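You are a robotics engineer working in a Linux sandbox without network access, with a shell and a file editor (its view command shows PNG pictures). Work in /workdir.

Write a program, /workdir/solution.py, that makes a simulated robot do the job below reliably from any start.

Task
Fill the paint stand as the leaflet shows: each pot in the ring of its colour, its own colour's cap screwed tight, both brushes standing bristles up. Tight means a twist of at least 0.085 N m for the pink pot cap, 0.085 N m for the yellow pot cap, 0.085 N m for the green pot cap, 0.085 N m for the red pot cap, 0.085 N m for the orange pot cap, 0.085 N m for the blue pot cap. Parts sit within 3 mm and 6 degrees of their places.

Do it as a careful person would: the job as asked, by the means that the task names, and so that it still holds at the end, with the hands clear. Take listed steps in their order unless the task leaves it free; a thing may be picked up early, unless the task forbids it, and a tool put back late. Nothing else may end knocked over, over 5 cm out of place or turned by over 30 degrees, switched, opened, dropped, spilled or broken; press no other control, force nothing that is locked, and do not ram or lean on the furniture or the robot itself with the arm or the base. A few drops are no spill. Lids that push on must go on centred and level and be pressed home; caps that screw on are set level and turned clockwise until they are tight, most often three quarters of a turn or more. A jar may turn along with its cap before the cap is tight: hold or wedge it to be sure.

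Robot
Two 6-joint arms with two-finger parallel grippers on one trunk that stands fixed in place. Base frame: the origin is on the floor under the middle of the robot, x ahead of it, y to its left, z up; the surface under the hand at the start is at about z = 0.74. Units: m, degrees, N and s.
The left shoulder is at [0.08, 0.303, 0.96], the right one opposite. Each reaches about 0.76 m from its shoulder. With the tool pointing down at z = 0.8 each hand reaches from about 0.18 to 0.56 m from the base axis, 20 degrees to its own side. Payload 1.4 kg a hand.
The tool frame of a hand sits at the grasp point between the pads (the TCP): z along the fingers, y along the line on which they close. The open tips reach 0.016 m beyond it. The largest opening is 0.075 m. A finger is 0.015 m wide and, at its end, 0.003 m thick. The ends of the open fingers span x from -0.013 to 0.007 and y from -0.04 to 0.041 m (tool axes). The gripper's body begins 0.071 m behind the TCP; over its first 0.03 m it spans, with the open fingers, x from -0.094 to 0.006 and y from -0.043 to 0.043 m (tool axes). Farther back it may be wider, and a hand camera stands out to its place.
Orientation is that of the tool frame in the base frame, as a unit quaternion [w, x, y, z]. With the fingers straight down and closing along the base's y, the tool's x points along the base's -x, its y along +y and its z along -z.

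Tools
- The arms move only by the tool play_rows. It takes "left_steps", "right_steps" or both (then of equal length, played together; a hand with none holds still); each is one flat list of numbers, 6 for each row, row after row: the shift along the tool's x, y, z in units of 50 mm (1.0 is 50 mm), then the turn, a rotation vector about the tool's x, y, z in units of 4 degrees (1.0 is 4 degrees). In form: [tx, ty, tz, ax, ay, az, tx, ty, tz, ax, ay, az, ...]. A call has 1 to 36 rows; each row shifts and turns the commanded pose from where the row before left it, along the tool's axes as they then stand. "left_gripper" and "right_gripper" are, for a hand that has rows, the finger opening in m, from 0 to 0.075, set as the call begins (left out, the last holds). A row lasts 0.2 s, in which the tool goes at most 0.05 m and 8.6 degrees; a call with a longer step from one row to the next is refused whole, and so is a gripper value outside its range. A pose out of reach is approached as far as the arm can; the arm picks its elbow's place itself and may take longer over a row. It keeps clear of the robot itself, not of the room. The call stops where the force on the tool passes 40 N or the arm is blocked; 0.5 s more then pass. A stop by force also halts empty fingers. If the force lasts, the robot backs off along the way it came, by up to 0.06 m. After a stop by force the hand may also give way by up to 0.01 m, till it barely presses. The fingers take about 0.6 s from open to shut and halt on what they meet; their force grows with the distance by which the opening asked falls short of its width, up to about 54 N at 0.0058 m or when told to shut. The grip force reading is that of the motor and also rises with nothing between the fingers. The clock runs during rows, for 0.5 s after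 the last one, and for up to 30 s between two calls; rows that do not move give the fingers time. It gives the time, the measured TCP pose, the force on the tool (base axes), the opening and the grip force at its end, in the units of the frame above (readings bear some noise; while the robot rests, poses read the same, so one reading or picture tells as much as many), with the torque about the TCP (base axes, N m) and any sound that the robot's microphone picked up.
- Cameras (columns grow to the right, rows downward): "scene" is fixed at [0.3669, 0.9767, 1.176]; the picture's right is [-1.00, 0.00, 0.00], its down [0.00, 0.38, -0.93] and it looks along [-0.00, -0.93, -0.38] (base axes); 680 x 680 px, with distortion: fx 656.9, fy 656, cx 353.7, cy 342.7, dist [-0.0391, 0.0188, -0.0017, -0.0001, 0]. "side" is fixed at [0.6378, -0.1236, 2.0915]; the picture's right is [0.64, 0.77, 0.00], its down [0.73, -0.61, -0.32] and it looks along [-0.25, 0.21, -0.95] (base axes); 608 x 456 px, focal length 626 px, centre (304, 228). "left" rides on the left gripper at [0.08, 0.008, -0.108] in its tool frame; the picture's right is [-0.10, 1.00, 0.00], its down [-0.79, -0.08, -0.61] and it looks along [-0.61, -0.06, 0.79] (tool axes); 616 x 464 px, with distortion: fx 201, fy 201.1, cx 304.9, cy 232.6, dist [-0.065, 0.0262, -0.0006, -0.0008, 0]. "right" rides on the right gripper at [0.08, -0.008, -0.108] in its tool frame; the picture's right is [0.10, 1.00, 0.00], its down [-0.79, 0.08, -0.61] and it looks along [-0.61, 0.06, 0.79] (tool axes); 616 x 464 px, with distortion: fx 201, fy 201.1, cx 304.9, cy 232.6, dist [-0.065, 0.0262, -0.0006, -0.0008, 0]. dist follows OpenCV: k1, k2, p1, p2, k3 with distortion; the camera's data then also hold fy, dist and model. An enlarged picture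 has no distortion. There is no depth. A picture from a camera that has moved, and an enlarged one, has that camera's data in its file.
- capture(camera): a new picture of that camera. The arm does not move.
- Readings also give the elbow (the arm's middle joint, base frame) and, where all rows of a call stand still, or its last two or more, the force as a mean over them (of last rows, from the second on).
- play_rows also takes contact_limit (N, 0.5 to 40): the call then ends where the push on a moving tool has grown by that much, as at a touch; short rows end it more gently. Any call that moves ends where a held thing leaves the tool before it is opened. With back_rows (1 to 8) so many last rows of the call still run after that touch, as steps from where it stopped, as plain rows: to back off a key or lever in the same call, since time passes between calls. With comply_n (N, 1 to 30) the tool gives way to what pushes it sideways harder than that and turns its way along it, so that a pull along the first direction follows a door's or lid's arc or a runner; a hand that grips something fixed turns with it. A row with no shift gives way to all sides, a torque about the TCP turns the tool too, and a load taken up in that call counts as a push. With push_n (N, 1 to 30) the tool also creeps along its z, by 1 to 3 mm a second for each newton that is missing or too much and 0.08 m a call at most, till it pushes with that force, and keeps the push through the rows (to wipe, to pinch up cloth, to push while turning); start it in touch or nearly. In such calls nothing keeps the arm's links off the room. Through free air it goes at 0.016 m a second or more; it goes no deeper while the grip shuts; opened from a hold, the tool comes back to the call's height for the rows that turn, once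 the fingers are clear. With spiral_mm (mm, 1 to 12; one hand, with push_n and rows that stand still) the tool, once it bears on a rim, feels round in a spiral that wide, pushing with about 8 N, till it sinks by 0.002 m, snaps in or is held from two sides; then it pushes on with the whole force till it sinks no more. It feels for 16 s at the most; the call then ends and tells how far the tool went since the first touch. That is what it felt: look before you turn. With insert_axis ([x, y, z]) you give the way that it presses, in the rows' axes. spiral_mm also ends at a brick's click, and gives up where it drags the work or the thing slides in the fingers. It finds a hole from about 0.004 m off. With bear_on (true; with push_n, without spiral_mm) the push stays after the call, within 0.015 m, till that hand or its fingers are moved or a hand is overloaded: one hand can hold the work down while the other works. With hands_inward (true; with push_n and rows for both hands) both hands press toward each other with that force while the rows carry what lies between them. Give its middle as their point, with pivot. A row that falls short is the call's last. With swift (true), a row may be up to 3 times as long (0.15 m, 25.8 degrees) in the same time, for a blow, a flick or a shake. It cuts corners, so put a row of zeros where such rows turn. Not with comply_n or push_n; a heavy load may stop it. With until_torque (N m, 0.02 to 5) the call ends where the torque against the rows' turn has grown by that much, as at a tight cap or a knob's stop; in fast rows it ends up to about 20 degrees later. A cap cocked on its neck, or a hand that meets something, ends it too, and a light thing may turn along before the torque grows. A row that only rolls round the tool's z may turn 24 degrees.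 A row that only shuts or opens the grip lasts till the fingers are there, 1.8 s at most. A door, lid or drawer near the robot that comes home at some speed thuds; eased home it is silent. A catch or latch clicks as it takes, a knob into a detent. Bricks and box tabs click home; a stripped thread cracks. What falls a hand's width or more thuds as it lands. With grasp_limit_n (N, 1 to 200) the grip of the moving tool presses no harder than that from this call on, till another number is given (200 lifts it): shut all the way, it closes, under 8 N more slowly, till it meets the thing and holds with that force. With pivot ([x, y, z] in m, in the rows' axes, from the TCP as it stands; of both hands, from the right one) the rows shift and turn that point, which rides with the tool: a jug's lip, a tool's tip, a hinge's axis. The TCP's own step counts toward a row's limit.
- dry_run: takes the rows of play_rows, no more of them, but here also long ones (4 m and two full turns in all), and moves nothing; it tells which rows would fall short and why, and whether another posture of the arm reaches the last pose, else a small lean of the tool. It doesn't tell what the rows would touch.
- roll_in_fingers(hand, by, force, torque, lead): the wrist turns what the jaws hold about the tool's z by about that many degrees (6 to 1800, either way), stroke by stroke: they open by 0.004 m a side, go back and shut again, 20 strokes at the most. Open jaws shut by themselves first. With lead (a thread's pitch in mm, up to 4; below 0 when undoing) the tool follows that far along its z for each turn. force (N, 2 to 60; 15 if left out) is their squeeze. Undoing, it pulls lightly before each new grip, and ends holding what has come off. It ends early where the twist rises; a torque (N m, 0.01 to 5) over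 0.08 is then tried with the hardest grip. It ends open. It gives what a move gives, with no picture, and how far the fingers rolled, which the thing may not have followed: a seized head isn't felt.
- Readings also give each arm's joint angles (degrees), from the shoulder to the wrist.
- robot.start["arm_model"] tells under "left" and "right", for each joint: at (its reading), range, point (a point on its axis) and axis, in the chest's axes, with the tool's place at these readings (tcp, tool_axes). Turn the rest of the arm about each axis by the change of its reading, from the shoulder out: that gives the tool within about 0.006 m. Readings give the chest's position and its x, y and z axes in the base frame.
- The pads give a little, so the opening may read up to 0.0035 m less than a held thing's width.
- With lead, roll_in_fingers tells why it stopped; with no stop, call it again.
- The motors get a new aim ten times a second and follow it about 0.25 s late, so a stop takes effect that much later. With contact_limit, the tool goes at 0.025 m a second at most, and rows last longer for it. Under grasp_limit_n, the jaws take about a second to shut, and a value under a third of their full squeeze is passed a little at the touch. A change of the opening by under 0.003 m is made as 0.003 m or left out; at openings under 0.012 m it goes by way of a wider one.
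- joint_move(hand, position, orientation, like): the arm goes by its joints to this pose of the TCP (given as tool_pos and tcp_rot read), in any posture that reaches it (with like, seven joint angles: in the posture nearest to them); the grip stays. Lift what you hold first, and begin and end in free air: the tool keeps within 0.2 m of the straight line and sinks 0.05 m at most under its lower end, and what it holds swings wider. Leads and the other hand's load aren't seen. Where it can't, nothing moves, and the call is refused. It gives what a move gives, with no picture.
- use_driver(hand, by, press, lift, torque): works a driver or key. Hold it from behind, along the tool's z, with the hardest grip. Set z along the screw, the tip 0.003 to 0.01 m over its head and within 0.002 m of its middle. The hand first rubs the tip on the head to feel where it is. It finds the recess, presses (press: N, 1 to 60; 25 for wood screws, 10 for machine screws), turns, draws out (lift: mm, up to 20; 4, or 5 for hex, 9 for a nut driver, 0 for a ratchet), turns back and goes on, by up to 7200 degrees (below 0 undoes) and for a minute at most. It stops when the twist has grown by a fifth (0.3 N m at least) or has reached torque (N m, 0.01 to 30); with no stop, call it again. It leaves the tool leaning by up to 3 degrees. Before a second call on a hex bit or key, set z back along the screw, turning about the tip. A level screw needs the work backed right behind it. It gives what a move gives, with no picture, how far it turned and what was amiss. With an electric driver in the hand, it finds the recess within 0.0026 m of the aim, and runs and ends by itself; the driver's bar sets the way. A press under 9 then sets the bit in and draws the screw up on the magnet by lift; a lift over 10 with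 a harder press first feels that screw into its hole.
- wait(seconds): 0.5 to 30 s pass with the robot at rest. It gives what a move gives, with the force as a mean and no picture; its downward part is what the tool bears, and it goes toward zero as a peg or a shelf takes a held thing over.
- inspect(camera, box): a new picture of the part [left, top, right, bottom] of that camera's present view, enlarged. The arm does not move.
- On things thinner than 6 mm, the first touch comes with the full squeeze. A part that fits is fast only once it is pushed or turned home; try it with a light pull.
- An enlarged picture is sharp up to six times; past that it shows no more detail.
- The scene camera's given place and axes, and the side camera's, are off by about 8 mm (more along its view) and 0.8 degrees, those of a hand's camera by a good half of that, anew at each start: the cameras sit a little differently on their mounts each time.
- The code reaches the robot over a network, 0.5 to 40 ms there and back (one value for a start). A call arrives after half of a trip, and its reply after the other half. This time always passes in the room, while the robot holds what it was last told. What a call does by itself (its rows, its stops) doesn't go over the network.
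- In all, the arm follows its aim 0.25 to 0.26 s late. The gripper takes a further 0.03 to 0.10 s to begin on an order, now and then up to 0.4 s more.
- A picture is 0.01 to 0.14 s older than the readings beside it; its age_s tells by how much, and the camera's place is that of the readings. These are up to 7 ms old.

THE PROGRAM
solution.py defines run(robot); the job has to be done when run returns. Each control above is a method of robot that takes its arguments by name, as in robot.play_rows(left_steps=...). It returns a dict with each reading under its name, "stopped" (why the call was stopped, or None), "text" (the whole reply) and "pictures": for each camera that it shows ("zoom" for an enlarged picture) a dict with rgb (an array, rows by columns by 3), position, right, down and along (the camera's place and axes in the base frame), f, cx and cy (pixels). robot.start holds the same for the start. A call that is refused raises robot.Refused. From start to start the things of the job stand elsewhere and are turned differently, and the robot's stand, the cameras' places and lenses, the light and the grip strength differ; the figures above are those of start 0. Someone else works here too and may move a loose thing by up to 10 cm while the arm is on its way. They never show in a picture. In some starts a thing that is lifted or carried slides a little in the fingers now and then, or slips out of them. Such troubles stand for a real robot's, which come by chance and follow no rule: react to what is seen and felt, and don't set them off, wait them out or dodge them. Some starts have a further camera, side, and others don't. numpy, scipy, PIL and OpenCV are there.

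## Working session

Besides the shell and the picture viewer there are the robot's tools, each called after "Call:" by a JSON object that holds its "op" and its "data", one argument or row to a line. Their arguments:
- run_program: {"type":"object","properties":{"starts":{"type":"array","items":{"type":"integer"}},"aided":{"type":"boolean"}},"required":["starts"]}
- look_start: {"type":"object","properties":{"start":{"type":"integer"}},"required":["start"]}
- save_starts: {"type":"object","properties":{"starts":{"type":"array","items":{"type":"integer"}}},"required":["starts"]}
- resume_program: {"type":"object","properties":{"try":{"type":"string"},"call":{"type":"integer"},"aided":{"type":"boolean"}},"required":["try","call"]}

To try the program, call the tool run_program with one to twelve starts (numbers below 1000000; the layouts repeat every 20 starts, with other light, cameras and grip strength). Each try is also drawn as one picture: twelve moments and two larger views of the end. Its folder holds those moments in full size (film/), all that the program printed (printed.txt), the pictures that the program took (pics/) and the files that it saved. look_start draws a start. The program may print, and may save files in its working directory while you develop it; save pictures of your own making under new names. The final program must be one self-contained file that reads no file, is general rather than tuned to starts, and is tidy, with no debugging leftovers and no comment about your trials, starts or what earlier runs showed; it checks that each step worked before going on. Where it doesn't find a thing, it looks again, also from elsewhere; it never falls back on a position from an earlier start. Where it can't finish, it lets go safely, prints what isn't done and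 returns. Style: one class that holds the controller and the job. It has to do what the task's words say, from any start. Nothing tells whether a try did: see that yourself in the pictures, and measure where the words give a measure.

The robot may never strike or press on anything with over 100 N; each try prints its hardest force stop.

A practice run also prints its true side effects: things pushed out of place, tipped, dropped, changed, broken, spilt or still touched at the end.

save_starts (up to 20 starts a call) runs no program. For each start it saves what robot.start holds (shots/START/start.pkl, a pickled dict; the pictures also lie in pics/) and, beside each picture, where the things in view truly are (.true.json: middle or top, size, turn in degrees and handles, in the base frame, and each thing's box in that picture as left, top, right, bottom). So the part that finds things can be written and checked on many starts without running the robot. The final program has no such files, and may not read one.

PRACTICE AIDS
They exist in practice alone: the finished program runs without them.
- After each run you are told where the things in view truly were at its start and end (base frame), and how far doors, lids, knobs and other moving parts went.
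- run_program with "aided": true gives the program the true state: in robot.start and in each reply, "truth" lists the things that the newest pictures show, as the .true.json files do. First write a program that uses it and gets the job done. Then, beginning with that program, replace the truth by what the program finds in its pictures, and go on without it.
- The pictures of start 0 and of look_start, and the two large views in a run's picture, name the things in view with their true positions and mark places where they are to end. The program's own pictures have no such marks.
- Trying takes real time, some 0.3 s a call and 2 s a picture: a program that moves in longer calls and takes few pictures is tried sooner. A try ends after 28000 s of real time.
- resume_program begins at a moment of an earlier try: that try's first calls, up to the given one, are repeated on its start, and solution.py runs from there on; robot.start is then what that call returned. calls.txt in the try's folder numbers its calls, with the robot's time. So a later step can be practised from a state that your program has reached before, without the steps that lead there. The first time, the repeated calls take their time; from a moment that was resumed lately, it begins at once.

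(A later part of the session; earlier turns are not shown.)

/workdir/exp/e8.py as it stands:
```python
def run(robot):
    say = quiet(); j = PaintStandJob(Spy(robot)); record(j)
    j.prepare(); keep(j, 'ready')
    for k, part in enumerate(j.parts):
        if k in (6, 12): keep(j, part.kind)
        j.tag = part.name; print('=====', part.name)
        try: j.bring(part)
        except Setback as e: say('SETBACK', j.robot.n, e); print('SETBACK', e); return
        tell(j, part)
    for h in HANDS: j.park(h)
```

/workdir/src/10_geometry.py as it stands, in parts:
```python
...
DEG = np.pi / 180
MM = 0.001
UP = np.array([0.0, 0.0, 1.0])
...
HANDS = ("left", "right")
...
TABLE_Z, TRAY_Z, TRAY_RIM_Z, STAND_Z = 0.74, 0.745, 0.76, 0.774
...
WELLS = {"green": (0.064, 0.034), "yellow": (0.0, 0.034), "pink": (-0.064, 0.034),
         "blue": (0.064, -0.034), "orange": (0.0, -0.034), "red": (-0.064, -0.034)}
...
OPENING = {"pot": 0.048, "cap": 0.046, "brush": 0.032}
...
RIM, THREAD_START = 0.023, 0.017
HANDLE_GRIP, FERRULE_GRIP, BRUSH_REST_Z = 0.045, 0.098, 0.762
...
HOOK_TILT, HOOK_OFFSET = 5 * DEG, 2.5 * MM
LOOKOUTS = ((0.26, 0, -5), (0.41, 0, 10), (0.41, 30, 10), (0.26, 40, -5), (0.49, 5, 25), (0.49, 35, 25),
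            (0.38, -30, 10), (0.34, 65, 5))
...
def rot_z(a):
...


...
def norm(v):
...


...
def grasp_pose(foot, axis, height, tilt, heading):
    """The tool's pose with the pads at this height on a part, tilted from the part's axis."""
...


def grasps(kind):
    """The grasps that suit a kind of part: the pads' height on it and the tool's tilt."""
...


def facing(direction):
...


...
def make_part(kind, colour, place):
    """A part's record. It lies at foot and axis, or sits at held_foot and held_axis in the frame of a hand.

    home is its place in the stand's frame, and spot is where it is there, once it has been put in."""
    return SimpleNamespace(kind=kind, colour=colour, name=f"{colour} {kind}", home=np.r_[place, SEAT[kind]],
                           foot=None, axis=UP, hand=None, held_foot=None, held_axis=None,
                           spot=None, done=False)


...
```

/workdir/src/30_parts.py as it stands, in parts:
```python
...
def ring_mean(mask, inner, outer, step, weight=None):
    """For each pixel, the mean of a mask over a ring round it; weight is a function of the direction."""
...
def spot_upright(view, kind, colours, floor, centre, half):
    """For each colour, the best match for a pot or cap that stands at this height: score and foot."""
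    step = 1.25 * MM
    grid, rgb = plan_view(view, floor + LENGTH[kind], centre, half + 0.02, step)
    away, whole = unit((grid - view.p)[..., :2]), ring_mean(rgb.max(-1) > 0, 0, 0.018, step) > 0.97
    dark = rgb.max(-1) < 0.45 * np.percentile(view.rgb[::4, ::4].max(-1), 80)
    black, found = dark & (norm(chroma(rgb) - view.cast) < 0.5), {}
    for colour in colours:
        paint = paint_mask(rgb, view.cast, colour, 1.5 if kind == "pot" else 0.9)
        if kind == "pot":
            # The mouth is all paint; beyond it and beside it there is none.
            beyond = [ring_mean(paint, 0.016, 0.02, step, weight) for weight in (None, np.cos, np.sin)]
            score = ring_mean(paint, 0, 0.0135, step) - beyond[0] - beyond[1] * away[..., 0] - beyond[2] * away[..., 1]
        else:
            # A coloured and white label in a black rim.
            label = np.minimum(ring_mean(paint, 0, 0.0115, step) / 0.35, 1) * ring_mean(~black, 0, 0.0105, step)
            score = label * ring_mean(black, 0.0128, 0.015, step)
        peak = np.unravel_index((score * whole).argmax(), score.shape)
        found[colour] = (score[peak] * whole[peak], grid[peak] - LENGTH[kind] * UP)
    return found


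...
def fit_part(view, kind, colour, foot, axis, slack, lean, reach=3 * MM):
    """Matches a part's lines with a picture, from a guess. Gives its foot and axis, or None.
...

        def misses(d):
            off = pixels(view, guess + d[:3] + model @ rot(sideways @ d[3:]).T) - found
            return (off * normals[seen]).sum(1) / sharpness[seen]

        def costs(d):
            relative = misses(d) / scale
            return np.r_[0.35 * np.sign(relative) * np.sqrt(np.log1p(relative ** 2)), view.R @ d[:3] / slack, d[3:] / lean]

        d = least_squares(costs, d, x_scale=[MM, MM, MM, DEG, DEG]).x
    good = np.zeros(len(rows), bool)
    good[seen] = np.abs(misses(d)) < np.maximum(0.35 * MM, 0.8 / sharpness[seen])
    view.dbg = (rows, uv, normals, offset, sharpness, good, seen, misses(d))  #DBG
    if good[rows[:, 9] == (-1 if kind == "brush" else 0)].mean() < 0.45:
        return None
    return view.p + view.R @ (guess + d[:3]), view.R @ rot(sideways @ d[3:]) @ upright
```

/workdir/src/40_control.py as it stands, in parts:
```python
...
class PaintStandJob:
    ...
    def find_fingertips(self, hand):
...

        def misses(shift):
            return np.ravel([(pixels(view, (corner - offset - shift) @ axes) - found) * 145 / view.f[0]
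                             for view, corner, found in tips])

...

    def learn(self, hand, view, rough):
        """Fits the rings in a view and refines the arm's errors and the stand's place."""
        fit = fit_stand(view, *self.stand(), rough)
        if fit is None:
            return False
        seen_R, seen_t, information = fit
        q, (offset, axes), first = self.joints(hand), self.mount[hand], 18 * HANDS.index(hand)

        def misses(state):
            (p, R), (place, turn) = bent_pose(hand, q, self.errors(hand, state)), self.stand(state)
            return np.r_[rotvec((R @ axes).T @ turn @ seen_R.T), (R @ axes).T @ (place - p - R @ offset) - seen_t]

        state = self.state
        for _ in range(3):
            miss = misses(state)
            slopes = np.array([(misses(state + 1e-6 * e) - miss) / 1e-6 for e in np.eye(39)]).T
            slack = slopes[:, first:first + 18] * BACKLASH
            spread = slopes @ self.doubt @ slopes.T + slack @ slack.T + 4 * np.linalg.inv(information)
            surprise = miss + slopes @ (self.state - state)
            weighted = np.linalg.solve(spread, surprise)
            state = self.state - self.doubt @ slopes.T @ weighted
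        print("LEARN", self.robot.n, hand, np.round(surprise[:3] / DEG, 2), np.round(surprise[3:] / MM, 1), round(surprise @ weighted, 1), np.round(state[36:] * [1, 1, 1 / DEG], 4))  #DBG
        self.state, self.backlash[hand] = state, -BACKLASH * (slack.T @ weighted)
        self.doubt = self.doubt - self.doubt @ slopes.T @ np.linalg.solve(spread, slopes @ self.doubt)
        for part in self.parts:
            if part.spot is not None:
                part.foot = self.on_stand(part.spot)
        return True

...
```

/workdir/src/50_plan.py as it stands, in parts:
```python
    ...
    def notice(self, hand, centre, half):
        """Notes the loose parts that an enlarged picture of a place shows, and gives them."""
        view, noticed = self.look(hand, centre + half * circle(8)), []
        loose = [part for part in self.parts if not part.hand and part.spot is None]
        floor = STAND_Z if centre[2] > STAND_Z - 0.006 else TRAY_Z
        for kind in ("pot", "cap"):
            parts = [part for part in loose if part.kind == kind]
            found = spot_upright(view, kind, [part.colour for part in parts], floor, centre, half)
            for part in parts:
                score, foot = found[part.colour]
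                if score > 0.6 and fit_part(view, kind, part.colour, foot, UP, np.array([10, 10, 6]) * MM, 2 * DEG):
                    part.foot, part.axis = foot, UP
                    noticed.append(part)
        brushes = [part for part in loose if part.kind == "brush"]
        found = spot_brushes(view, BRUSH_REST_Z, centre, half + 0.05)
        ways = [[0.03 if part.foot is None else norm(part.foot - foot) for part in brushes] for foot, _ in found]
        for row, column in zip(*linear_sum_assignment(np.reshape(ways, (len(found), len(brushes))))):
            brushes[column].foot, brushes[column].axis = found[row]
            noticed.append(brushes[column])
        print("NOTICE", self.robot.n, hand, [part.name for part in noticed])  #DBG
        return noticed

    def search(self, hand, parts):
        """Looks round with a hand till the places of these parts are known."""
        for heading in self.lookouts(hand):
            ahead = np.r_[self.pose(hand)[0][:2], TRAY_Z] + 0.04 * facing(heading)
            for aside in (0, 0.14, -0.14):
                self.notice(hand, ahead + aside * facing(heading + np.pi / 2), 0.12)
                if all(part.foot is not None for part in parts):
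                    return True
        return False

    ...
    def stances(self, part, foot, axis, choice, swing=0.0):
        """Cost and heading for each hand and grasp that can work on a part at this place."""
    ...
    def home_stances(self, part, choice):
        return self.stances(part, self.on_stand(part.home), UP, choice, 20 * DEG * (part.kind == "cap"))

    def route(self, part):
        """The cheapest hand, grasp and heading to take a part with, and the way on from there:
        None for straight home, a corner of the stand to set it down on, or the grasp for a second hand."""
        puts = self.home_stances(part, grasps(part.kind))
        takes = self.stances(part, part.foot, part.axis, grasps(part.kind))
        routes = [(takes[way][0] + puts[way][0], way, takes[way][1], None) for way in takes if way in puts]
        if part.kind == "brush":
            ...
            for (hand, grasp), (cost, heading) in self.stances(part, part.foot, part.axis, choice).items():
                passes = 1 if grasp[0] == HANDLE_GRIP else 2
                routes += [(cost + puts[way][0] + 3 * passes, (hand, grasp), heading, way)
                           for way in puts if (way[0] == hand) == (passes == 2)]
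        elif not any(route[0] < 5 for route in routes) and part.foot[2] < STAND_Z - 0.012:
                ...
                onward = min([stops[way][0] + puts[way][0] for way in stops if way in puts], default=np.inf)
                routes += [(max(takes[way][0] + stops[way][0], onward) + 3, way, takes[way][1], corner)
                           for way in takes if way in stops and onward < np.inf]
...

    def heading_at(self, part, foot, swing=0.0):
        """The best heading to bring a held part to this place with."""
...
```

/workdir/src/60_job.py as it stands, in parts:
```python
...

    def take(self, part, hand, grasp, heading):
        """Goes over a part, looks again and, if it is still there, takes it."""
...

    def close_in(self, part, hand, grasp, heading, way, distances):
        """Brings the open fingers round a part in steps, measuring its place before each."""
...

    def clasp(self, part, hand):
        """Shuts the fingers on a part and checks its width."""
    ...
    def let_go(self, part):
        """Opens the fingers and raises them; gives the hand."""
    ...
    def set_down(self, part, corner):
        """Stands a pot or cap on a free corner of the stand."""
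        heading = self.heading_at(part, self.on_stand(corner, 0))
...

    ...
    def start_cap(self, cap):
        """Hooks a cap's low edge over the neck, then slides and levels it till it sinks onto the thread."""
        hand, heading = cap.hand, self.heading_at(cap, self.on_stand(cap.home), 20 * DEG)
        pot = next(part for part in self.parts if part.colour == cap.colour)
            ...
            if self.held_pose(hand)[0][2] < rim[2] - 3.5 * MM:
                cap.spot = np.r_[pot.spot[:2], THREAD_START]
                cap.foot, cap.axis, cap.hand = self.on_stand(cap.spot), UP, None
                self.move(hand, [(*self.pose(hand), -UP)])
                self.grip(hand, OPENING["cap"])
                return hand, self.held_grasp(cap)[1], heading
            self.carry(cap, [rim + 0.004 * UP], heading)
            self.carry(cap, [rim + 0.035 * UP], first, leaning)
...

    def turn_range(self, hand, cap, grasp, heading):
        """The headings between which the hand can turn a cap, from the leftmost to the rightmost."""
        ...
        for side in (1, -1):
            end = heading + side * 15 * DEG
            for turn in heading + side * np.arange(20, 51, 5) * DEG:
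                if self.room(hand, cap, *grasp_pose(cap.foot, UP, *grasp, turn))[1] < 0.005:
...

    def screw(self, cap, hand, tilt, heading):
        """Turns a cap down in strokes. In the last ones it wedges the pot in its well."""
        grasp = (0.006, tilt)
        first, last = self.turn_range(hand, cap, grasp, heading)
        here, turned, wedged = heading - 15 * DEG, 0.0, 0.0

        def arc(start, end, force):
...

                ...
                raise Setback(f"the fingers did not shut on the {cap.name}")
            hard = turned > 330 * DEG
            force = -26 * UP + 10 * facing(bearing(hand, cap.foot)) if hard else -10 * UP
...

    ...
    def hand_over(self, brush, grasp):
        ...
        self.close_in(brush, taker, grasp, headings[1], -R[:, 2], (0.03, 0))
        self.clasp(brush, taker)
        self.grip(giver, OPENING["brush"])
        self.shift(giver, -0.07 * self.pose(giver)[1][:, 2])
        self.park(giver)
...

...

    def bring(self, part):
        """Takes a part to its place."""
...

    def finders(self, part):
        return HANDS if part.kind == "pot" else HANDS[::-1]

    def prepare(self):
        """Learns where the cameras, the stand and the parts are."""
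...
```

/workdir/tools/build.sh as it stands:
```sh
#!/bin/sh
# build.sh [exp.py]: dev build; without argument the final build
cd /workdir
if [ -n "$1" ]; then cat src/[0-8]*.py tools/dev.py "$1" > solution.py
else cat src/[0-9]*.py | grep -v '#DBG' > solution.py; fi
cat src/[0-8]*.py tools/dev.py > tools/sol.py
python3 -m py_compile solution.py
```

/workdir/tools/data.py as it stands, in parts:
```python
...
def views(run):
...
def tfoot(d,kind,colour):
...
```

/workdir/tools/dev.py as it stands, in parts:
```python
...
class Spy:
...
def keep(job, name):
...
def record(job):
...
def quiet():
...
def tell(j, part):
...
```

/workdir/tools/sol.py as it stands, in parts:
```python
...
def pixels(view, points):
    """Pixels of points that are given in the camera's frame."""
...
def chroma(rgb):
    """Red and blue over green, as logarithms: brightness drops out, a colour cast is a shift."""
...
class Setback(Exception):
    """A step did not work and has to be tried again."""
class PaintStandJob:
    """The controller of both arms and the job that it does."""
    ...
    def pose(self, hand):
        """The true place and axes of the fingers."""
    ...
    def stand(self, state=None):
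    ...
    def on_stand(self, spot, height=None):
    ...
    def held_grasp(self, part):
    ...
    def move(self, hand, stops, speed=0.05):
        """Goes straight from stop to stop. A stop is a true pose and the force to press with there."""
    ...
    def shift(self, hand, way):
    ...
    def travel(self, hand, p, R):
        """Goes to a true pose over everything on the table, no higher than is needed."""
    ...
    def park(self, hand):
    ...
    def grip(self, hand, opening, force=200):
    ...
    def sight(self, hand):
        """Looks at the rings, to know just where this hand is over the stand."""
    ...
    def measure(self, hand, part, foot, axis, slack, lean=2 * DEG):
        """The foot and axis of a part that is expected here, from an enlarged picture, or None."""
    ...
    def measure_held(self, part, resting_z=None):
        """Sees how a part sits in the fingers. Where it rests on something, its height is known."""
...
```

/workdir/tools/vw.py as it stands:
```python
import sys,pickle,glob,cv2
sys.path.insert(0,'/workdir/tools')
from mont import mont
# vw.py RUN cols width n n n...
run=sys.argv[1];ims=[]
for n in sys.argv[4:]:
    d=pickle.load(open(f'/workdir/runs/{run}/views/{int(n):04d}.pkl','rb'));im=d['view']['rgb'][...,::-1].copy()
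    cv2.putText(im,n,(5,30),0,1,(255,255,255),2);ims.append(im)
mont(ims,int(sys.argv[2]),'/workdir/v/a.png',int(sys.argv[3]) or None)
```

Call:
{"op": "run_program", "data": {
  "starts": [10,16,21],
  "aided": true
}}

```text
start 10: the program ran to its end; ended at 83 s after 65 calls; force stops 0; side effects: none; picture: runs/032_start10/film.png
truly, at the start (base frame, m): paint stand middle [0.579, -0.087, 0.757], turned 20.0 degrees; pink paint pot middle [0.639, 0.259, 0.763], turned -52.0 degrees; yellow paint pot middle [0.482, 0.292, 0.763], turned -152.0 degrees; green paint pot middle [0.519, 0.223, 0.763], turned -94.0 degrees; red paint pot middle [0.62, 0.171, 0.763], turned -27.0 degrees; orange paint pot middle [0.463, 0.204, 0.763], turned -127.0 degrees; blue paint pot middle [0.56, 0.275, 0.763], turned -102.0 degrees; chubby brush middle [0.513, -0.407, 0.762], turned -90.0 degrees; chubby brush middle [0.512, -0.453, 0.762], turned -90.0 degrees; pink pot cap middle [0.449, -0.357, 0.751], turned -130.0 degrees; yellow pot cap middle [0.601, -0.359, 0.751], turned -50.0 degrees; green pot cap middle [0.509, -0.304, 0.751], turned -110.0 degrees; red pot cap middle [0.433, -0.303, 0.751], turned -150.0 degrees; orange pot cap middle [0.525, -0.358, 0.751], turned -90.0 degrees; blue pot cap middle [0.585, -0.304, 0.751], turned -70.0 degrees; cap tray middle [0.517, -0.372, 0.75], turned -90.0 degrees
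truly, at the end (base frame, m): paint stand middle [0.579, -0.087, 0.757], turned 20.0 degrees; pink paint pot middle [0.639, 0.259, 0.763], turned -52.0 degrees; yellow paint pot middle [0.482, 0.292, 0.763], turned -152.0 degrees; green paint pot middle [0.519, 0.223, 0.763], turned -94.0 degrees; red paint pot middle [0.62, 0.171, 0.763], turned -27.0 degrees; orange paint pot middle [0.463, 0.204, 0.763], turned -127.0 degrees; blue paint pot middle [0.56, 0.275, 0.763], turned -102.0 degrees; chubby brush middle [0.513, -0.407, 0.762], turned -90.0 degrees; chubby brush middle [0.512, -0.453, 0.762], turned -90.0 degrees; pink pot cap middle [0.449, -0.357, 0.751], turned -130.0 degrees; yellow pot cap middle [0.601, -0.359, 0.751], turned -50.0 degrees; green pot cap middle [0.509, -0.304, 0.751], turned -110.0 degrees; red pot cap middle [0.433, -0.303, 0.751], turned -150.0 degrees; orange pot cap middle [0.525, -0.358, 0.751], turned -90.0 degrees; blue pot cap middle [0.585, -0.304, 0.751], turned -70.0 degrees; cap tray middle [0.517, -0.372, 0.75], turned -90.0 degrees
err [14, 12, 16, 13, 12, 16, 22, 24, 22, 24, 23, 22, 9, 20]

start 16: the program ran to its end; ended at 131 s after 112 calls; force stops 0; side effects: none; picture: runs/032_start16/film.png
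truly, at the start (base frame, m): paint stand middle [0.328, -0.01, 0.757], turned -149.0 degrees; pink paint pot middle [0.415, 0.306, 0.763], turned -47.0 degrees; yellow paint pot middle [0.256, 0.325, 0.763], turned -147.0 degrees; green paint pot middle [0.344, 0.256, 0.763], turned -55.0 degrees; red paint pot middle [0.405, 0.217, 0.763], turned -22.0 degrees; orange paint pot middle [0.246, 0.236, 0.763], turned -122.0 degrees; blue paint pot middle [0.336, 0.316, 0.763], turned -97.0 degrees; chubby brush middle [0.327, -0.351, 0.762], turned -86.0 degrees; chubby brush middle [0.331, -0.396, 0.762], turned -86.0 degrees; pink pot cap middle [0.26, -0.306, 0.751], turned -126.0 degrees; yellow pot cap middle [0.411, -0.295, 0.751], turned -46.0 degrees; green pot cap middle [0.316, -0.248, 0.751], turned -106.0 degrees; red pot cap middle [0.24, -0.254, 0.751], turned -146.0 degrees; orange pot cap middle [0.336, -0.301, 0.751], turned -86.0 degrees; blue pot cap middle [0.391, -0.242, 0.751], turned -66.0 degrees; cap tray middle [0.329, -0.315, 0.75], turned -86.0 degrees
truly, at the end (base frame, m): paint stand middle [0.328, -0.01, 0.757], turned -149.0 degrees; pink paint pot middle [0.415, 0.306, 0.763], turned -47.0 degrees; yellow paint pot middle [0.256, 0.325, 0.763], turned -147.0 degrees; green paint pot middle [0.344, 0.256, 0.763], turned -55.0 degrees; red paint pot middle [0.405, 0.217, 0.763], turned -22.0 degrees; orange paint pot middle [0.246, 0.236, 0.763], turned -122.0 degrees; blue paint pot middle [0.336, 0.316, 0.763], turned -97.0 degrees; chubby brush middle [0.327, -0.351, 0.762], turned -86.0 degrees; chubby brush middle [0.331, -0.396, 0.762], turned -86.0 degrees; pink pot cap middle [0.26, -0.306, 0.751], turned -126.0 degrees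; yellow pot cap middle [0.411, -0.295, 0.751], turned -46.0 degrees; green pot cap middle [0.316, -0.248, 0.751], turned -106.0 degrees; red pot cap middle [0.24, -0.254, 0.751], turned -146.0 degrees; orange pot cap middle [0.336, -0.301, 0.751], turned -86.0 degrees; blue pot cap middle [0.391, -0.242, 0.751], turned -66.0 degrees; green plug middle [0.427, -0.527, 0.746], turned -90.0 degrees
err [6, 5, 7, 6, 7, 4, 9, 9, 12, 9, 9, None, 10, 10]

start 21: the program ran to its end; ended at 158 s after 138 calls; force stops 0; side effects: none; picture: runs/032_start21/film.png
truly, at the start (base frame, m): paint stand middle [0.54, 0.043, 0.757], turned -169.0 degrees; pink paint pot middle [0.61, 0.348, 0.763], turned -42.0 degrees; yellow paint pot middle [0.45, 0.353, 0.763], turned -142.0 degrees; green paint pot middle [0.522, 0.296, 0.763], turned -78.0 degrees; red paint pot middle [0.608, 0.258, 0.763], turned -17.0 degrees; orange paint pot middle [0.448, 0.263, 0.763], turned -117.0 degrees; blue paint pot middle [0.53, 0.35, 0.763], turned -92.0 degrees; chubby brush middle [0.531, -0.3, 0.762], turned -90.0 degrees; chubby brush middle [0.531, -0.346, 0.762], turned -90.0 degrees; pink pot cap middle [0.467, -0.251, 0.751], turned -130.0 degrees; yellow pot cap middle [0.619, -0.251, 0.751], turned -50.0 degrees; green pot cap middle [0.527, -0.197, 0.751], turned -110.0 degrees; red pot cap middle [0.451, -0.197, 0.751], turned -150.0 degrees; orange pot cap middle [0.543, -0.251, 0.751], turned -90.0 degrees; blue pot cap middle [0.603, -0.197, 0.751], turned -70.0 degrees; pot tray middle [0.529, 0.305, 0.747], turned -92.0 degrees
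truly, at the end (base frame, m): paint stand middle [0.54, 0.043, 0.757], turned -169.0 degrees; pink paint pot middle [0.61, 0.348, 0.763], turned -42.0 degrees; yellow paint pot middle [0.45, 0.353, 0.763], turned -142.0 degrees; green paint pot middle [0.522, 0.296, 0.763], turned -78.0 degrees; red paint pot middle [0.608, 0.258, 0.763], turned -17.0 degrees; orange paint pot middle [0.448, 0.263, 0.763], turned -117.0 degrees; blue paint pot middle [0.53, 0.35, 0.763], turned -92.0 degrees; chubby brush middle [0.531, -0.3, 0.762], turned -90.0 degrees; chubby brush middle [0.531, -0.346, 0.762], turned -90.0 degrees; pink pot cap middle [0.467, -0.251, 0.751], turned -130.0 degrees; yellow pot cap middle [0.619, -0.251, 0.751], turned -50.0 degrees; green pot cap middle [0.527, -0.197, 0.751], turned -110.0 degrees; red pot cap middle [0.451, -0.197, 0.751], turned -150.0 degrees; orange pot cap middle [0.543, -0.251, 0.751], turned -90.0 degrees; blue pot cap middle [0.603, -0.197, 0.751], turned -70.0 degrees; cap tray middle [0.535, -0.265, 0.75], turned -90.0 degrees
err [4, 1, 4, 2, 4, 5, 7, 8, 8, 8, 8, 6, 14, 5]
```

```bash
cd /workdir && for s in 16 21; do grep 'NOTICE\|STAND' runs/032_start$s/log.txt | sed "s/purple //g; s/'//g; s/NOTICE //" | cut -c1-120 | tr '\n' ';'; echo; done; grep -h LEARN runs/032_*/log.txt | sed 's/.*\] \([0-9.]*\) \[.*/\1/' | tr '\n' ' '
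```

```text
STAND left 4.397304 [ 0.33   -0.0325  3.7001];64 left [yellow pot, pink pot, blue pot, orange pot, red pot];65 left [yellow pot, blue pot];66 left [red pot];68 left [pink pot, red pot];69 left [];70 left [red pot];72 left [];73 left [red pot];74 left [];76 left [red pot];77 left [green pot, pink pot, blue pot, red pot];80 right [green cap, yellow cap, pink cap, blue cap, orange cap, brush, brush];81 right [green cap, blue cap];82 right [brush, brush];84 right [yellow cap];85 right [];86 right [];88 right [];89 right [];90 right [];92 right [];93 right [];94 right [green cap, yellow cap, blue cap, orange cap];96 right [];97 right [];98 right [];100 right [];101 right [red pot];102 right [];104 right [];105 right [];106 right [];108 right [];109 right [];110 right [];
STAND left 2.567493 [0.57  0.035 3.351];STAND left 3.5280042 [0.5625 0.0225 3.351 ];119 left [yellow pot];120 left [yellow pot];121 left [];123 left [green pot, yellow pot, pink pot, blue pot, orange pot, red pot];126 right [red cap];127 right [red cap];128 right [];130 right [green cap, yellow cap, blue cap, orange cap, red cap, brush, brush];131 right [green cap, yellow cap, blue cap, orange cap, red cap, brush];132 right [brush, brush];134 right [];135 right [];136 right [green cap, yellow cap, pink cap, blue cap, orange cap, red cap, brush];
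2.1 3.5 4.7 7.8 5.7 7.1 7.5 3.3 12.8 10.8 16.0 1.7 4.9 2.5 14.8 2.6 3.7 2.4 1.9 2.1 7.9 8.3 2.0 7.4 5.1 18.9 10.6 8.6 12.0 2.1 5.4 28.1 21.3 
```

```bash
cd /workdir && grep -A1 TIPS runs/032_start21/log.txt | cut -c1-150 | head -12; python3 tools/vw.py 032_start16 3 400 64 80 81; cp v/a.png v/b.png; python3 tools/vw.py 032_start21 3 400 4 6 8; python3 tools/mont.py v/c.png 1 1200 v/b.png v/a.png
```

```text
TIPS left [-0.2253  0.7275 12.9238] [-0.08 -0.66 -0.03  0.89 -0.01 -0.38  0.06  0.8   0.02 -0.03 -0.67 12.9   0.22  0.08 -9.02 13.92]
TIPS left [-0.5258  0.7819 12.345 ] [-0.08 -1.25 -0.04  0.2   0.01 -0.9   0.    0.07 -0.03 -0.65  0.07  0.08  0.19 -0.53 -0.05 -0.04]
TIPS left [-0.4556  0.7576 12.1639] [-0.03 -1.14 -0.08  0.15 -0.02 -0.91  0.06  0.08  0.03 -0.7   0.08  0.03 -0.05 -0.09]
TIPS left [-0.5     0.8036 12.2002] [-0.11 -1.35 -0.03  0.1  -0.05 -1.07  0.06  0.06  0.16 -0.81 -0.13  0.04  0.11 -0.6   3.59 -4.53]
TIPS left [-0.8064  0.8623 12.6333] [-15.03   2.87  -0.05   0.12  -0.26  -0.91   0.03   0.06   0.01  -0.67   0.15  -0.58]
TIPS left [-0.4644  0.7765 12.2578] [-0.05 -1.26 -0.06  0.21 -0.03 -0.92  0.02  0.06 -0.01 -0.65  0.08  0.08  0.15 -0.54 -0.05 -0.03]
TIPS left [-0.4768  0.8097 12.2844] [-0.06 -1.25  0.01  0.15  0.01 -0.76  0.02  0.09  0.12 -0.53 -0.09 -0.03]
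TIPS left [-0.0894  0.8166 12.6136] [ -0.05  -0.72 -11.64   9.35  -0.01  -0.45  -0.     0.72  -0.01  -0.1    0.04   0.64   0.19   0.02  -0.08   0.52]
TIPS left [-5.9932  0.2945  8.255 ] [ 0.02 -7.58 -0.05 -8.2  -0.08 -7.42  0.03 -7.97 -5.47  0.03  0.01 -7.91  0.07 -7.51]
TIPS right [-3.9987  2.5677  6.2347] [-0.04  0.01 -0.03 -0.59 -0.04  0.1   0.02 -0.42  0.02  0.23  0.08 -0.12  0.14  0.22 -0.11 -0.09]
STAND left 2.567493 [0.57  0.035 3.351]
```

View /workdir/v/c.png

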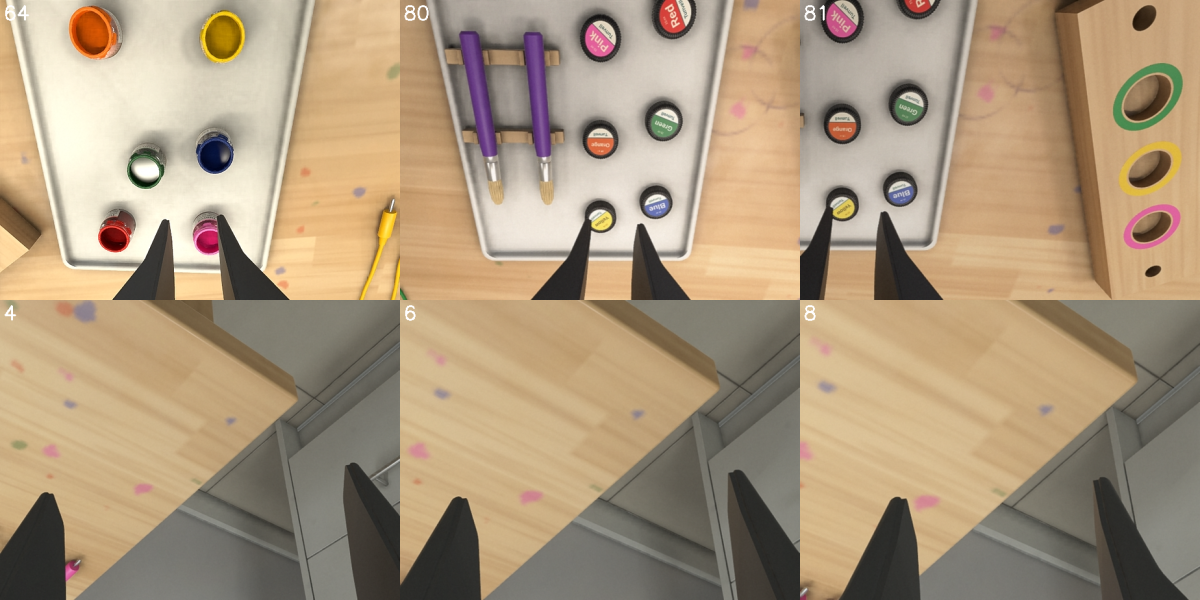

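```bash
cd /workdir && python3 - <<'EOF'
p='src/40_control.py'; s=open(p).read()
a=s.index('        def misses(shift):'); b=s.index('    def learn(')
s=s[:a]+'''        def misses(d):
            return np.ravel([(pixels(view, (corner - offset - d[:3]) @ axes @ rot_z(d[3])) - found) * 145 / view.f[0]
                             for view, corner, found in tips])

        if len(tips) < 6:
            return False
        fit = least_squares(misses, np.zeros(4), loss="soft_l1", f_scale=0.1, x_scale=[MM, MM, MM, DEG])
        fit = least_squares(misses, fit.x, loss="cauchy", f_scale=0.2, x_scale=[MM, MM, MM, DEG])
        print("TIPS", hand, fit.x / [MM, MM, MM, DEG], np.round(fit.fun, 2))  #DBG
        if np.sum(norm(fit.fun.reshape(-1, 2)) < 0.4) < 6 or norm(fit.x[:3]) > 0.03:
            return False
        self.mount[hand] = (offset + fit.x[:3], axes @ rot_z(fit.x[3]))
        return True

'''+s[b:]
open(p,'w').write(s)
p='src/30_parts.py'; s=open(p).read()
s=s.replace('''            # The mouth is all paint; beyond it and beside it there is none.
''','''            # The mouth is all paint, or glare within paint; beyond it and beside it there is none.
            mouth = (ring_mean(paint, 0.0095, 0.0135, step) + ring_mean(paint | glare, 0, 0.0095, step)) / 2
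''').replace("score = ring_mean(paint, 0, 0.0135, step) - beyond[0]","score = mouth - beyond[0]")
s=s.replace('''    dark = rgb.max(-1) < 0.45 * np.percentile(view.rgb[::4, ::4].max(-1), 80)
    black, found = dark & (norm(chroma(rgb) - view.cast) < 0.5), {}
''','''    level, plain = rgb.max(-1) / np.percentile(view.rgb[::4, ::4].max(-1), 80), norm(chroma(rgb) - view.cast) < 0.5
    black, glare, found = plain & (level < 0.45), plain & (level > 0.3), {}
''')
open(p,'w').write(s)
p='src/50_plan.py'; s=open(p).read()
s=s.replace("+ 0.04 * facing(heading)","+ 0.02 * facing(heading)")
open(p,'w').write(s)
p='src/10_geometry.py'; s=open(p).read()
s=s.replace("LOOKOUTS = ((0.26, 0, -5), (0.41, 0, 10), (0.41, 30, 10), (0.26, 40, -5),","LOOKOUTS = ((0.25, 0, -8), (0.42, 0, 10), (0.42, 30, 10), (0.26, 35, -8),")
open(p,'w').write(s)
EOF
cat > tools/t6.py <<'EOF'
from data import *
for r,ns in (('032_start16',(64,65,66,68,77)),('032_start10',range(40,66)),('032_start21',(119,123,130,131))):
    for d in views(r):
        if d['n'] not in ns or d['by']!='notice': continue
        v=d['v']; c=np.r_[d['pose'][0][:2]+[.04,0],0]
        print(r,d['n'],end=' ')
        for k in ('pot','cap'):
            f=spot_upright(v,k,WELLS,TRAY_Z,c,.2)
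            print(' '.join('%.2f%s%s'%(s,'' if norm(p-tfoot(d,k,col))<.04 else '!','+' if s>.3 and fit_part(v,k,col,p,UP,np.array([10,10,6])*MM,2*DEG) else '') for col,(s,p) in f.items()),end=' | ')
        print()
EOF
tools/build.sh exp/e8.py; python3 tools/t6.py
```

```text
032_start16 64 0.74+ 1.00+ 0.83+ 0.91+ 1.00+ 0.99+ | 0.24! 0.03! 0.35! 0.36! 0.04! 0.25! | 
032_start16 65 0.56 1.00+ 0.85+ 0.91+ 0.51! 0.51! | 0.08! 0.04! 0.32! 0.29! 0.02! 0.05! | 
032_start16 66 0.74+ 0.51 0.85+ 0.91+ 0.67 0.99+ | 0.30!+ 0.00! 0.35! 0.34! 0.03! 0.28! | 
032_start16 68 0.50! 0.59! 1.00+ 0.50! 0.51! 1.00+ | 0.00! 0.00! 0.04! 0.00! 0.01! 0.23! | 
032_start16 77 0.98+ 0.50! 0.97+ 0.99+ 0.95+ 0.98+ | 0.35! -0.00! 0.15! 0.38! 0.11! 0.28! | 
032_start10 47 0.50! 0.70 0.50! 0.50! 0.84+ 0.50! | -0.00! 0.28! -0.00! -0.00! 0.31! 0.01! | 
032_start10 48 0.50! 0.50! 0.50! 0.50! 0.50! 0.50! | -0.00! 0.22! -0.00! -0.00! 0.07! 0.00! | 
032_start10 49 0.50! 0.91+ 0.50! 0.50! 0.84 0.50! | 0.00! 0.26! 0.00! 0.00! 0.31! 0.01! | 
032_start10 51 0.93+ 0.76+ 0.59! 0.98+ 0.75+ 0.62 | 0.45! 0.02! 0.29! 0.35! 0.02! 0.18! | 
032_start10 52 0.50! 0.72+ 0.62! 0.97+ 0.51! 0.51! | -0.00! 0.00! 0.07! 0.37! 0.00! 0.05! | 
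032_start10 53 0.95+ 0.77+ 0.59 0.97+ 0.75+ 0.98+ | 0.43! 0.02! 0.32! 0.35! 0.03! 0.21! | 
032_start10 55 0.66 0.50! 0.57! 0.50! 0.70+ 0.97+ | 0.20! -0.00! 0.01! -0.00! 0.45! 0.14! | 
032_start10 56 0.98+ 0.98+ 0.96+ 0.99+ 0.71+ 0.97+ | 0.37! 0.08! 0.08! 0.34! 0.07! 0.12! | 
032_start10 59 0.50! 0.50! 0.50! 0.50! 0.51! 0.50! | 0.11 0.00! 0.96+ 0.00! 0.28! 0.04 | 
032_start10 60 0.52! 0.50! 0.50! 0.50! 0.50! 0.50! | 0.11 -0.00! 0.00! -0.00! 0.30! 0.05 | 
032_start10 61 0.50! 0.50! 0.50! 0.50! 0.50! 0.50! | 0.00! 0.00! 0.96+ 0.00! 0.00! 0.04 | 
032_start10 63 0.58! 0.52! 0.58! 0.56! 0.56! 0.59! | 0.96+ 0.96+ 1.00+ 0.97+ 0.98+ 0.97+ | 
032_start21 119 0.50! 0.96+ 0.50! 0.50! 0.67 0.50! | -0.00! 0.33! -0.00! -0.00! 0.32! 0.00! | 
032_start21 123 0.94+ 0.99+ 0.97+ 0.97+ 0.98+ 0.97+ | 0.38! 0.10! 0.10! 0.36! 0.23! 0.22! | 
032_start21 130 0.60! 0.60! 0.52! 0.53! 0.52! 0.61! | 0.95+ 0.77+ 0.27! 0.85+ 0.88+ 0.98+ | 
032_start21 131 0.59! 0.60! 0.52! 0.52! 0.52! 0.60! | 0.99+ 0.82+ 0.21! 0.84+ 0.88+ 0.97!+ | 
```

```bash
cd /workdir && sed -i 's/if score > 0.6 and fit_part/if score > 0.65 and fit_part/' src/50_plan.py && cat > tools/log.sh <<'EOF'
#!/bin/sh
# log.sh RUN FROM_PATTERN [N]: condensed log
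sed -n "/$2/,\$p" /workdir/runs/$1/log.txt | sed "s/array//g; s/np.float64//g; s/[(),']//g; s/  */ /g; s/\[ /[/g; s/ \]/]/g; s/MEASURE/M/; s/purple //g" | sed 's/^\(LEARN.*\) \[[^[]*$/\1/' | cut -c1-170 | head -${3:-60}
EOF
chmod +x tools/log.sh; tools/build.sh exp/e8.py
```

```text
(no output)
```

Call:
{"op": "run_program", "data": {
  "starts": [0],
  "aided": true
}}

```text
start 0: the program ran to its end; ended at 356 s after 250 calls; force stops 0; side effects: none; picture: runs/033_start0/film.png
truly, at the start (base frame, m): paint stand middle [0.387, 0.136, 0.757], turned 97.0 degrees; pink paint pot middle [0.472, 0.471, 0.763], turned -38.0 degrees; yellow paint pot middle [0.312, 0.465, 0.763], turned -138.0 degrees; green paint pot middle [0.373, 0.372, 0.763], turned 10.0 degrees; red paint pot middle [0.476, 0.381, 0.763], turned -13.0 degrees; orange paint pot middle [0.316, 0.375, 0.763], turned -113.0 degrees; blue paint pot middle [0.413, 0.476, 0.763], turned -74.0 degrees; chubby brush middle [0.356, -0.199, 0.762], turned -92.0 degrees; chubby brush middle [0.355, -0.245, 0.762], turned -92.0 degrees; pink pot cap middle [0.294, -0.148, 0.751], turned -132.0 degrees; yellow pot cap middle [0.446, -0.153, 0.751], turned -52.0 degrees; green pot cap middle [0.356, -0.096, 0.751], turned -112.0 degrees; red pot cap middle [0.28, -0.094, 0.751], turned -152.0 degrees; orange pot cap middle [0.37, -0.15, 0.751], turned -92.0 degrees; blue pot cap middle [0.432, -0.098, 0.751], turned -72.0 degrees; cap tray middle [0.361, -0.164, 0.75], turned -92.0 degrees
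truly, at the end (base frame, m): paint stand middle [0.387, 0.136, 0.757], turned 96.0 degrees; pink paint pot middle [0.36, 0.068, 0.779], turned -100.0 degrees; yellow paint pot middle [0.352, 0.132, 0.779], turned 148.0 degrees; green paint pot middle [0.346, 0.196, 0.779], turned 143.0 degrees; red paint pot middle [0.428, 0.076, 0.779], turned -54.0 degrees; orange paint pot middle [0.42, 0.139, 0.779], turned -176.0 degrees; blue paint pot middle [0.413, 0.204, 0.779], turned -121.0 degrees; chubby brush middle [0.356, -0.199, 0.762], turned -92.0 degrees; chubby brush middle [0.355, -0.245, 0.762], turned -92.0 degrees; pink pot cap middle [0.294, -0.148, 0.751], turned -132.0 degrees; yellow pot cap middle [0.459, -0.18, 0.751], turned -51.0 degrees; green pot cap middle [0.346, 0.196, 0.794], turned 129.0 degrees; red pot cap middle [0.28, -0.094, 0.751], turned -152.0 degrees; orange pot cap middle [0.37, -0.15, 0.751], turned -92.0 degrees; blue pot cap middle [0.432, -0.098, 0.751], turned -72.0 degrees; cap tray middle [0.361, -0.164, 0.75], turned -92.0 degrees
SETBACK 250 the yellow cap is not seen well
```

```bash
cd /workdir && python3 - <<'EOF'
p='src/60_job.py'; s=open(p).read()
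a=s.index('    def take('); b=s.index('    def close_in')
s=s[:a]+'''    def take(self, part):
        """Goes over a part, looks again and, if it is still there, takes it."""
        expected, (hand, grasp, heading, part.onward) = part.foot, self.route(part)
        p, R = grasp_pose(part.foot, part.axis, *grasp, heading)
        self.travel(hand, p + 0.075 * UP, R)
        self.grip(hand, OPENING[part.kind])
        middle = part.foot + 0.05 * part.axis * [1, 1, 0]
        if not any(seen is part for half in (0.075, 0.14) for seen in self.notice(hand, middle, half)):
            part.foot = None
            raise Setback(f"the {part.name} is not where it was")
        if norm(part.foot - expected) < 0.015:
            self.close_in(part, hand, grasp, heading, UP, (0.04 if part.kind == "pot" else 0.028, 0))
            self.clasp(part, hand)
            self.shift(hand, 0.045 * UP)
            if not self.measure_held(part):
                raise Setback(f"the {part.name} is not seen well in the fingers")

'''+s[b:]
s=s.replace('''        """Stands a pot or cap on a free corner of the stand."""''','''        """Stands a pot or cap on a free corner of the stand, to be taken anew."""''')
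s=s.replace('''        hand, heading = cap.hand, self.heading_at(cap, self.on_stand(cap.home), 20 * DEG)''','''        hand, heading = cap.hand, self.heading_at(cap, self.on_stand(cap.home), 15 * DEG)''')
s=s.replace('''                cap.spot = np.r_[pot.spot[:2], THREAD_START]
                cap.foot, cap.axis, cap.hand = self.on_stand(cap.spot), UP, None
                self.move(hand, [(*self.pose(hand), -UP)])
                self.grip(hand, OPENING["cap"])
                return hand, self.held_grasp(cap)[1], heading
''','''                self.move(hand, [(*self.pose(hand), -UP)])
                cap.spot = np.r_[pot.spot[:2], THREAD_START]
                return self.let_go(cap)
''')
s=s.replace('''    def screw(self, cap, hand, tilt, heading):
        """Turns a cap down in strokes. In the last ones it wedges the pot in its well."""
        grasp = (0.006, tilt)
        first, last = self.turn_range(hand, cap, grasp, heading)
        here, turned, wedged = heading - 15 * DEG, 0.0, 0.0
''','''    def screw(self, cap):
        """Turns a cap down in strokes. In the last ones it wedges the pot in its well."""
        ways = self.stances(cap, cap.foot, UP, [(0.006, tilt) for _, tilt in grasps("cap")], 25 * DEG)
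        if not ways:
            raise Setback(f"no hand can turn the {cap.name}")
        (hand, grasp), (_, heading) = min(ways.items(), key=lambda way: way[1])
        first, last = self.turn_range(hand, cap, grasp, heading)
        self.travel(hand, *grasp_pose(self.on_stand(cap.spot, 0.05), UP, *grasp, heading))
        self.grip(hand, OPENING["cap"])
        self.sight(hand)
        found = self.measure(hand, cap, self.on_stand(cap.spot), UP, (1, 1, 3))
        print("ON", self.robot.n, hand, round(grasp[1] / DEG), self.dbg(hand, cap))  #DBG
        here, turned, wedged = heading, 0.0, 0.0
''')
s=s.replace('''            end = heading + side * 15 * DEG
            for turn in heading + side * np.arange(20, 51, 5) * DEG:''','''            end = heading + side * 25 * DEG
            for turn in heading + side * np.arange(30, 51, 5) * DEG:''')
s=s.replace("hard = turned > 330 * DEG","hard = turned > 290 * DEG")
a=s.index('    def bring('); b=s.index('    def finders')
s=s[:a]+'''    def advance(self, part):
        """Takes the next step with a part."""
        if part.spot is not None:
            self.screw(part)
        elif part.foot is None:
            if not any(self.search(hand, [part]) for hand in self.finders(part)):
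                raise Setback(f"the {part.name} is not found")
        elif not part.hand:
            self.take(part)
        elif part.onward:
            (self.hand_over if part.kind == "brush" else self.set_down)(part, part.onward[0])
        else:
            (self.start_cap if part.kind == "cap" else self.insert)(part)

    def complete(self, part):
        """Works on a part till it is in its place, trying again after a setback."""
        for _ in range(20):
            try:
                self.advance(part)
            except (Setback, self.robot.Refused) as trouble:
                print(f"Setback: {trouble}")
                self.on_setback(trouble)  #DBG
            if part.done:
                return True
        return False

'''+s[b:]
s=s.replace('''        self.clasp(brush, taker)
''','''        self.clasp(brush, taker)
        brush.onward.pop(0)
''')
open(p,'w').write(s)
p='src/50_plan.py'; s=open(p).read()
s=s.replace('''        """The cheapest hand, grasp and heading to take a part with, and the way on from there:
        None for straight home, a corner of the stand to set it down on, or the grasp for a second hand."""''','''        """The cheapest hand, grasp and heading to take a part with, and the stages on its way home:
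        a corner of the stand to set a pot or cap down on, or the grasps that a brush is passed on to."""''')
s=s.replace("takes[way][1], None) for way","takes[way][1], []) for way")
s=s.replace('''                passes = 1 if grasp[0] == HANDLE_GRIP else 2
                routes += [(cost + puts[way][0] + 3 * passes, (hand, grasp), heading, way)
                           for way in puts if (way[0] == hand) == (passes == 2)]''','''                between = [] if grasp[0] == HANDLE_GRIP else [(HANDLE_GRIP, 90 * DEG)]
                routes += [(cost + puts[way][0] + 3 + 3 * len(between), (hand, grasp), heading, between + [way[1]])
                           for way in puts if (way[0] == hand) == bool(between)]''')
s=s.replace("way, takes[way][1], corner)","way, takes[way][1], [corner])")
s=s.replace("20 * DEG * (part.kind","15 * DEG * (part.kind")
open(p,'w').write(s)
p='src/10_geometry.py'; s=open(p).read()
s=s.replace("spot=None, done=False","onward=[], spot=None, done=False")
open(p,'w').write(s)
EOF
cat >> tools/dev.py <<'EOF'
def _setback(j, e):
    j.troubles = getattr(j, 'troubles', []) + [(j.robot.n, str(e))]
    if len(j.troubles) > getattr(j, 'patience', 6): raise KeyboardInterrupt
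PaintStandJob.on_setback = _setback
def rest_of_job(j, say, upto=14):
    try:
        for k, part in enumerate(j.parts[:upto]):
            if part.done: continue
            keep(j, str(k)); j.tag = part.name; print('=====', part.name)
            if not j.complete(part): break
            tell(j, part)
        for h in HANDS: j.park(h)
    except KeyboardInterrupt: pass
    say('DONE', sum(p.done for p in j.parts), getattr(j, 'troubles', ''))
EOF
cat > exp/e8.py <<'EOF'
def run(robot):
    say = quiet(); j = PaintStandJob(Spy(robot)); record(j)
    j.prepare(); rest_of_job(j, say)
EOF
tools/build.sh exp/e8.py
```

```text
(no output)
```

Call:
{"op": "run_program", "data": {
  "starts": [0],
  "aided": true
}}

```text
start 0: the program ran to its end; ended at 850 s after 545 calls; force stops 0; side effects: chubby brush is still touched; picture: runs/034_start0/film.png
truly, at the start (base frame, m): paint stand middle [0.387, 0.136, 0.757], turned 97.0 degrees; pink paint pot middle [0.472, 0.471, 0.763], turned -38.0 degrees; yellow paint pot middle [0.312, 0.465, 0.763], turned -138.0 degrees; green paint pot middle [0.373, 0.372, 0.763], turned 10.0 degrees; red paint pot middle [0.476, 0.381, 0.763], turned -13.0 degrees; orange paint pot middle [0.316, 0.375, 0.763], turned -113.0 degrees; blue paint pot middle [0.413, 0.476, 0.763], turned -74.0 degrees; chubby brush middle [0.356, -0.199, 0.762], turned -92.0 degrees; chubby brush middle [0.355, -0.245, 0.762], turned -92.0 degrees; pink pot cap middle [0.294, -0.148, 0.751], turned -132.0 degrees; yellow pot cap middle [0.446, -0.153, 0.751], turned -52.0 degrees; green pot cap middle [0.356, -0.096, 0.751], turned -112.0 degrees; red pot cap middle [0.28, -0.094, 0.751], turned -152.0 degrees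; orange pot cap middle [0.37, -0.15, 0.751], turned -92.0 degrees; blue pot cap middle [0.432, -0.098, 0.751], turned -72.0 degrees; cap tray middle [0.361, -0.164, 0.75], turned -92.0 degrees
truly, at the end (base frame, m): paint stand middle [0.387, 0.136, 0.757], turned 96.0 degrees; pink paint pot middle [0.361, 0.068, 0.779], turned 170.0 degrees; yellow paint pot middle [0.353, 0.132, 0.779], turned 57.0 degrees; green paint pot middle [0.347, 0.195, 0.779], turned -117.0 degrees; red paint pot middle [0.429, 0.076, 0.779], turned -146.0 degrees; orange paint pot middle [0.421, 0.139, 0.779], turned 99.0 degrees; blue paint pot middle [0.413, 0.204, 0.779], turned 153.0 degrees; chubby brush middle [0.356, -0.199, 0.762], turned -92.0 degrees; chubby brush middle [0.355, -0.245, 0.805], turned -91.0 degrees; pink pot cap middle [0.361, 0.068, 0.794], turned -161.0 degrees; yellow pot cap middle [0.353, 0.132, 0.794], turned -101.0 degrees; green pot cap middle [0.347, 0.195, 0.794], turned -132.0 degrees; red pot cap middle [0.429, 0.076, 0.794], turned -176.0 degrees; orange pot cap middle [0.421, 0.139, 0.794], turned -116.0 degrees; blue pot cap middle [0.413, 0.204, 0.794], turned -94.0 degrees; cap tray middle [0.361, -0.164, 0.75], turned -92.0 degrees
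DONE 12 [(363, 'the blue cap is not seen well'), (545, 'the right hand has no free way to [0.322 0.249 0.914]'), (545, 'the right hand has no free way to [0.322 0.249 0.914]'), (545, 'the right hand has no free way to [0.322 0.249 0.914]'), (545, 'the right hand has no free way to [0.322 0.249 0.914]'), (545, 'the right hand has no free way to [0.322 0.249 0.914]'), (545, 'the right hand has no free way to [0.322 0.249 0.914]')]
```

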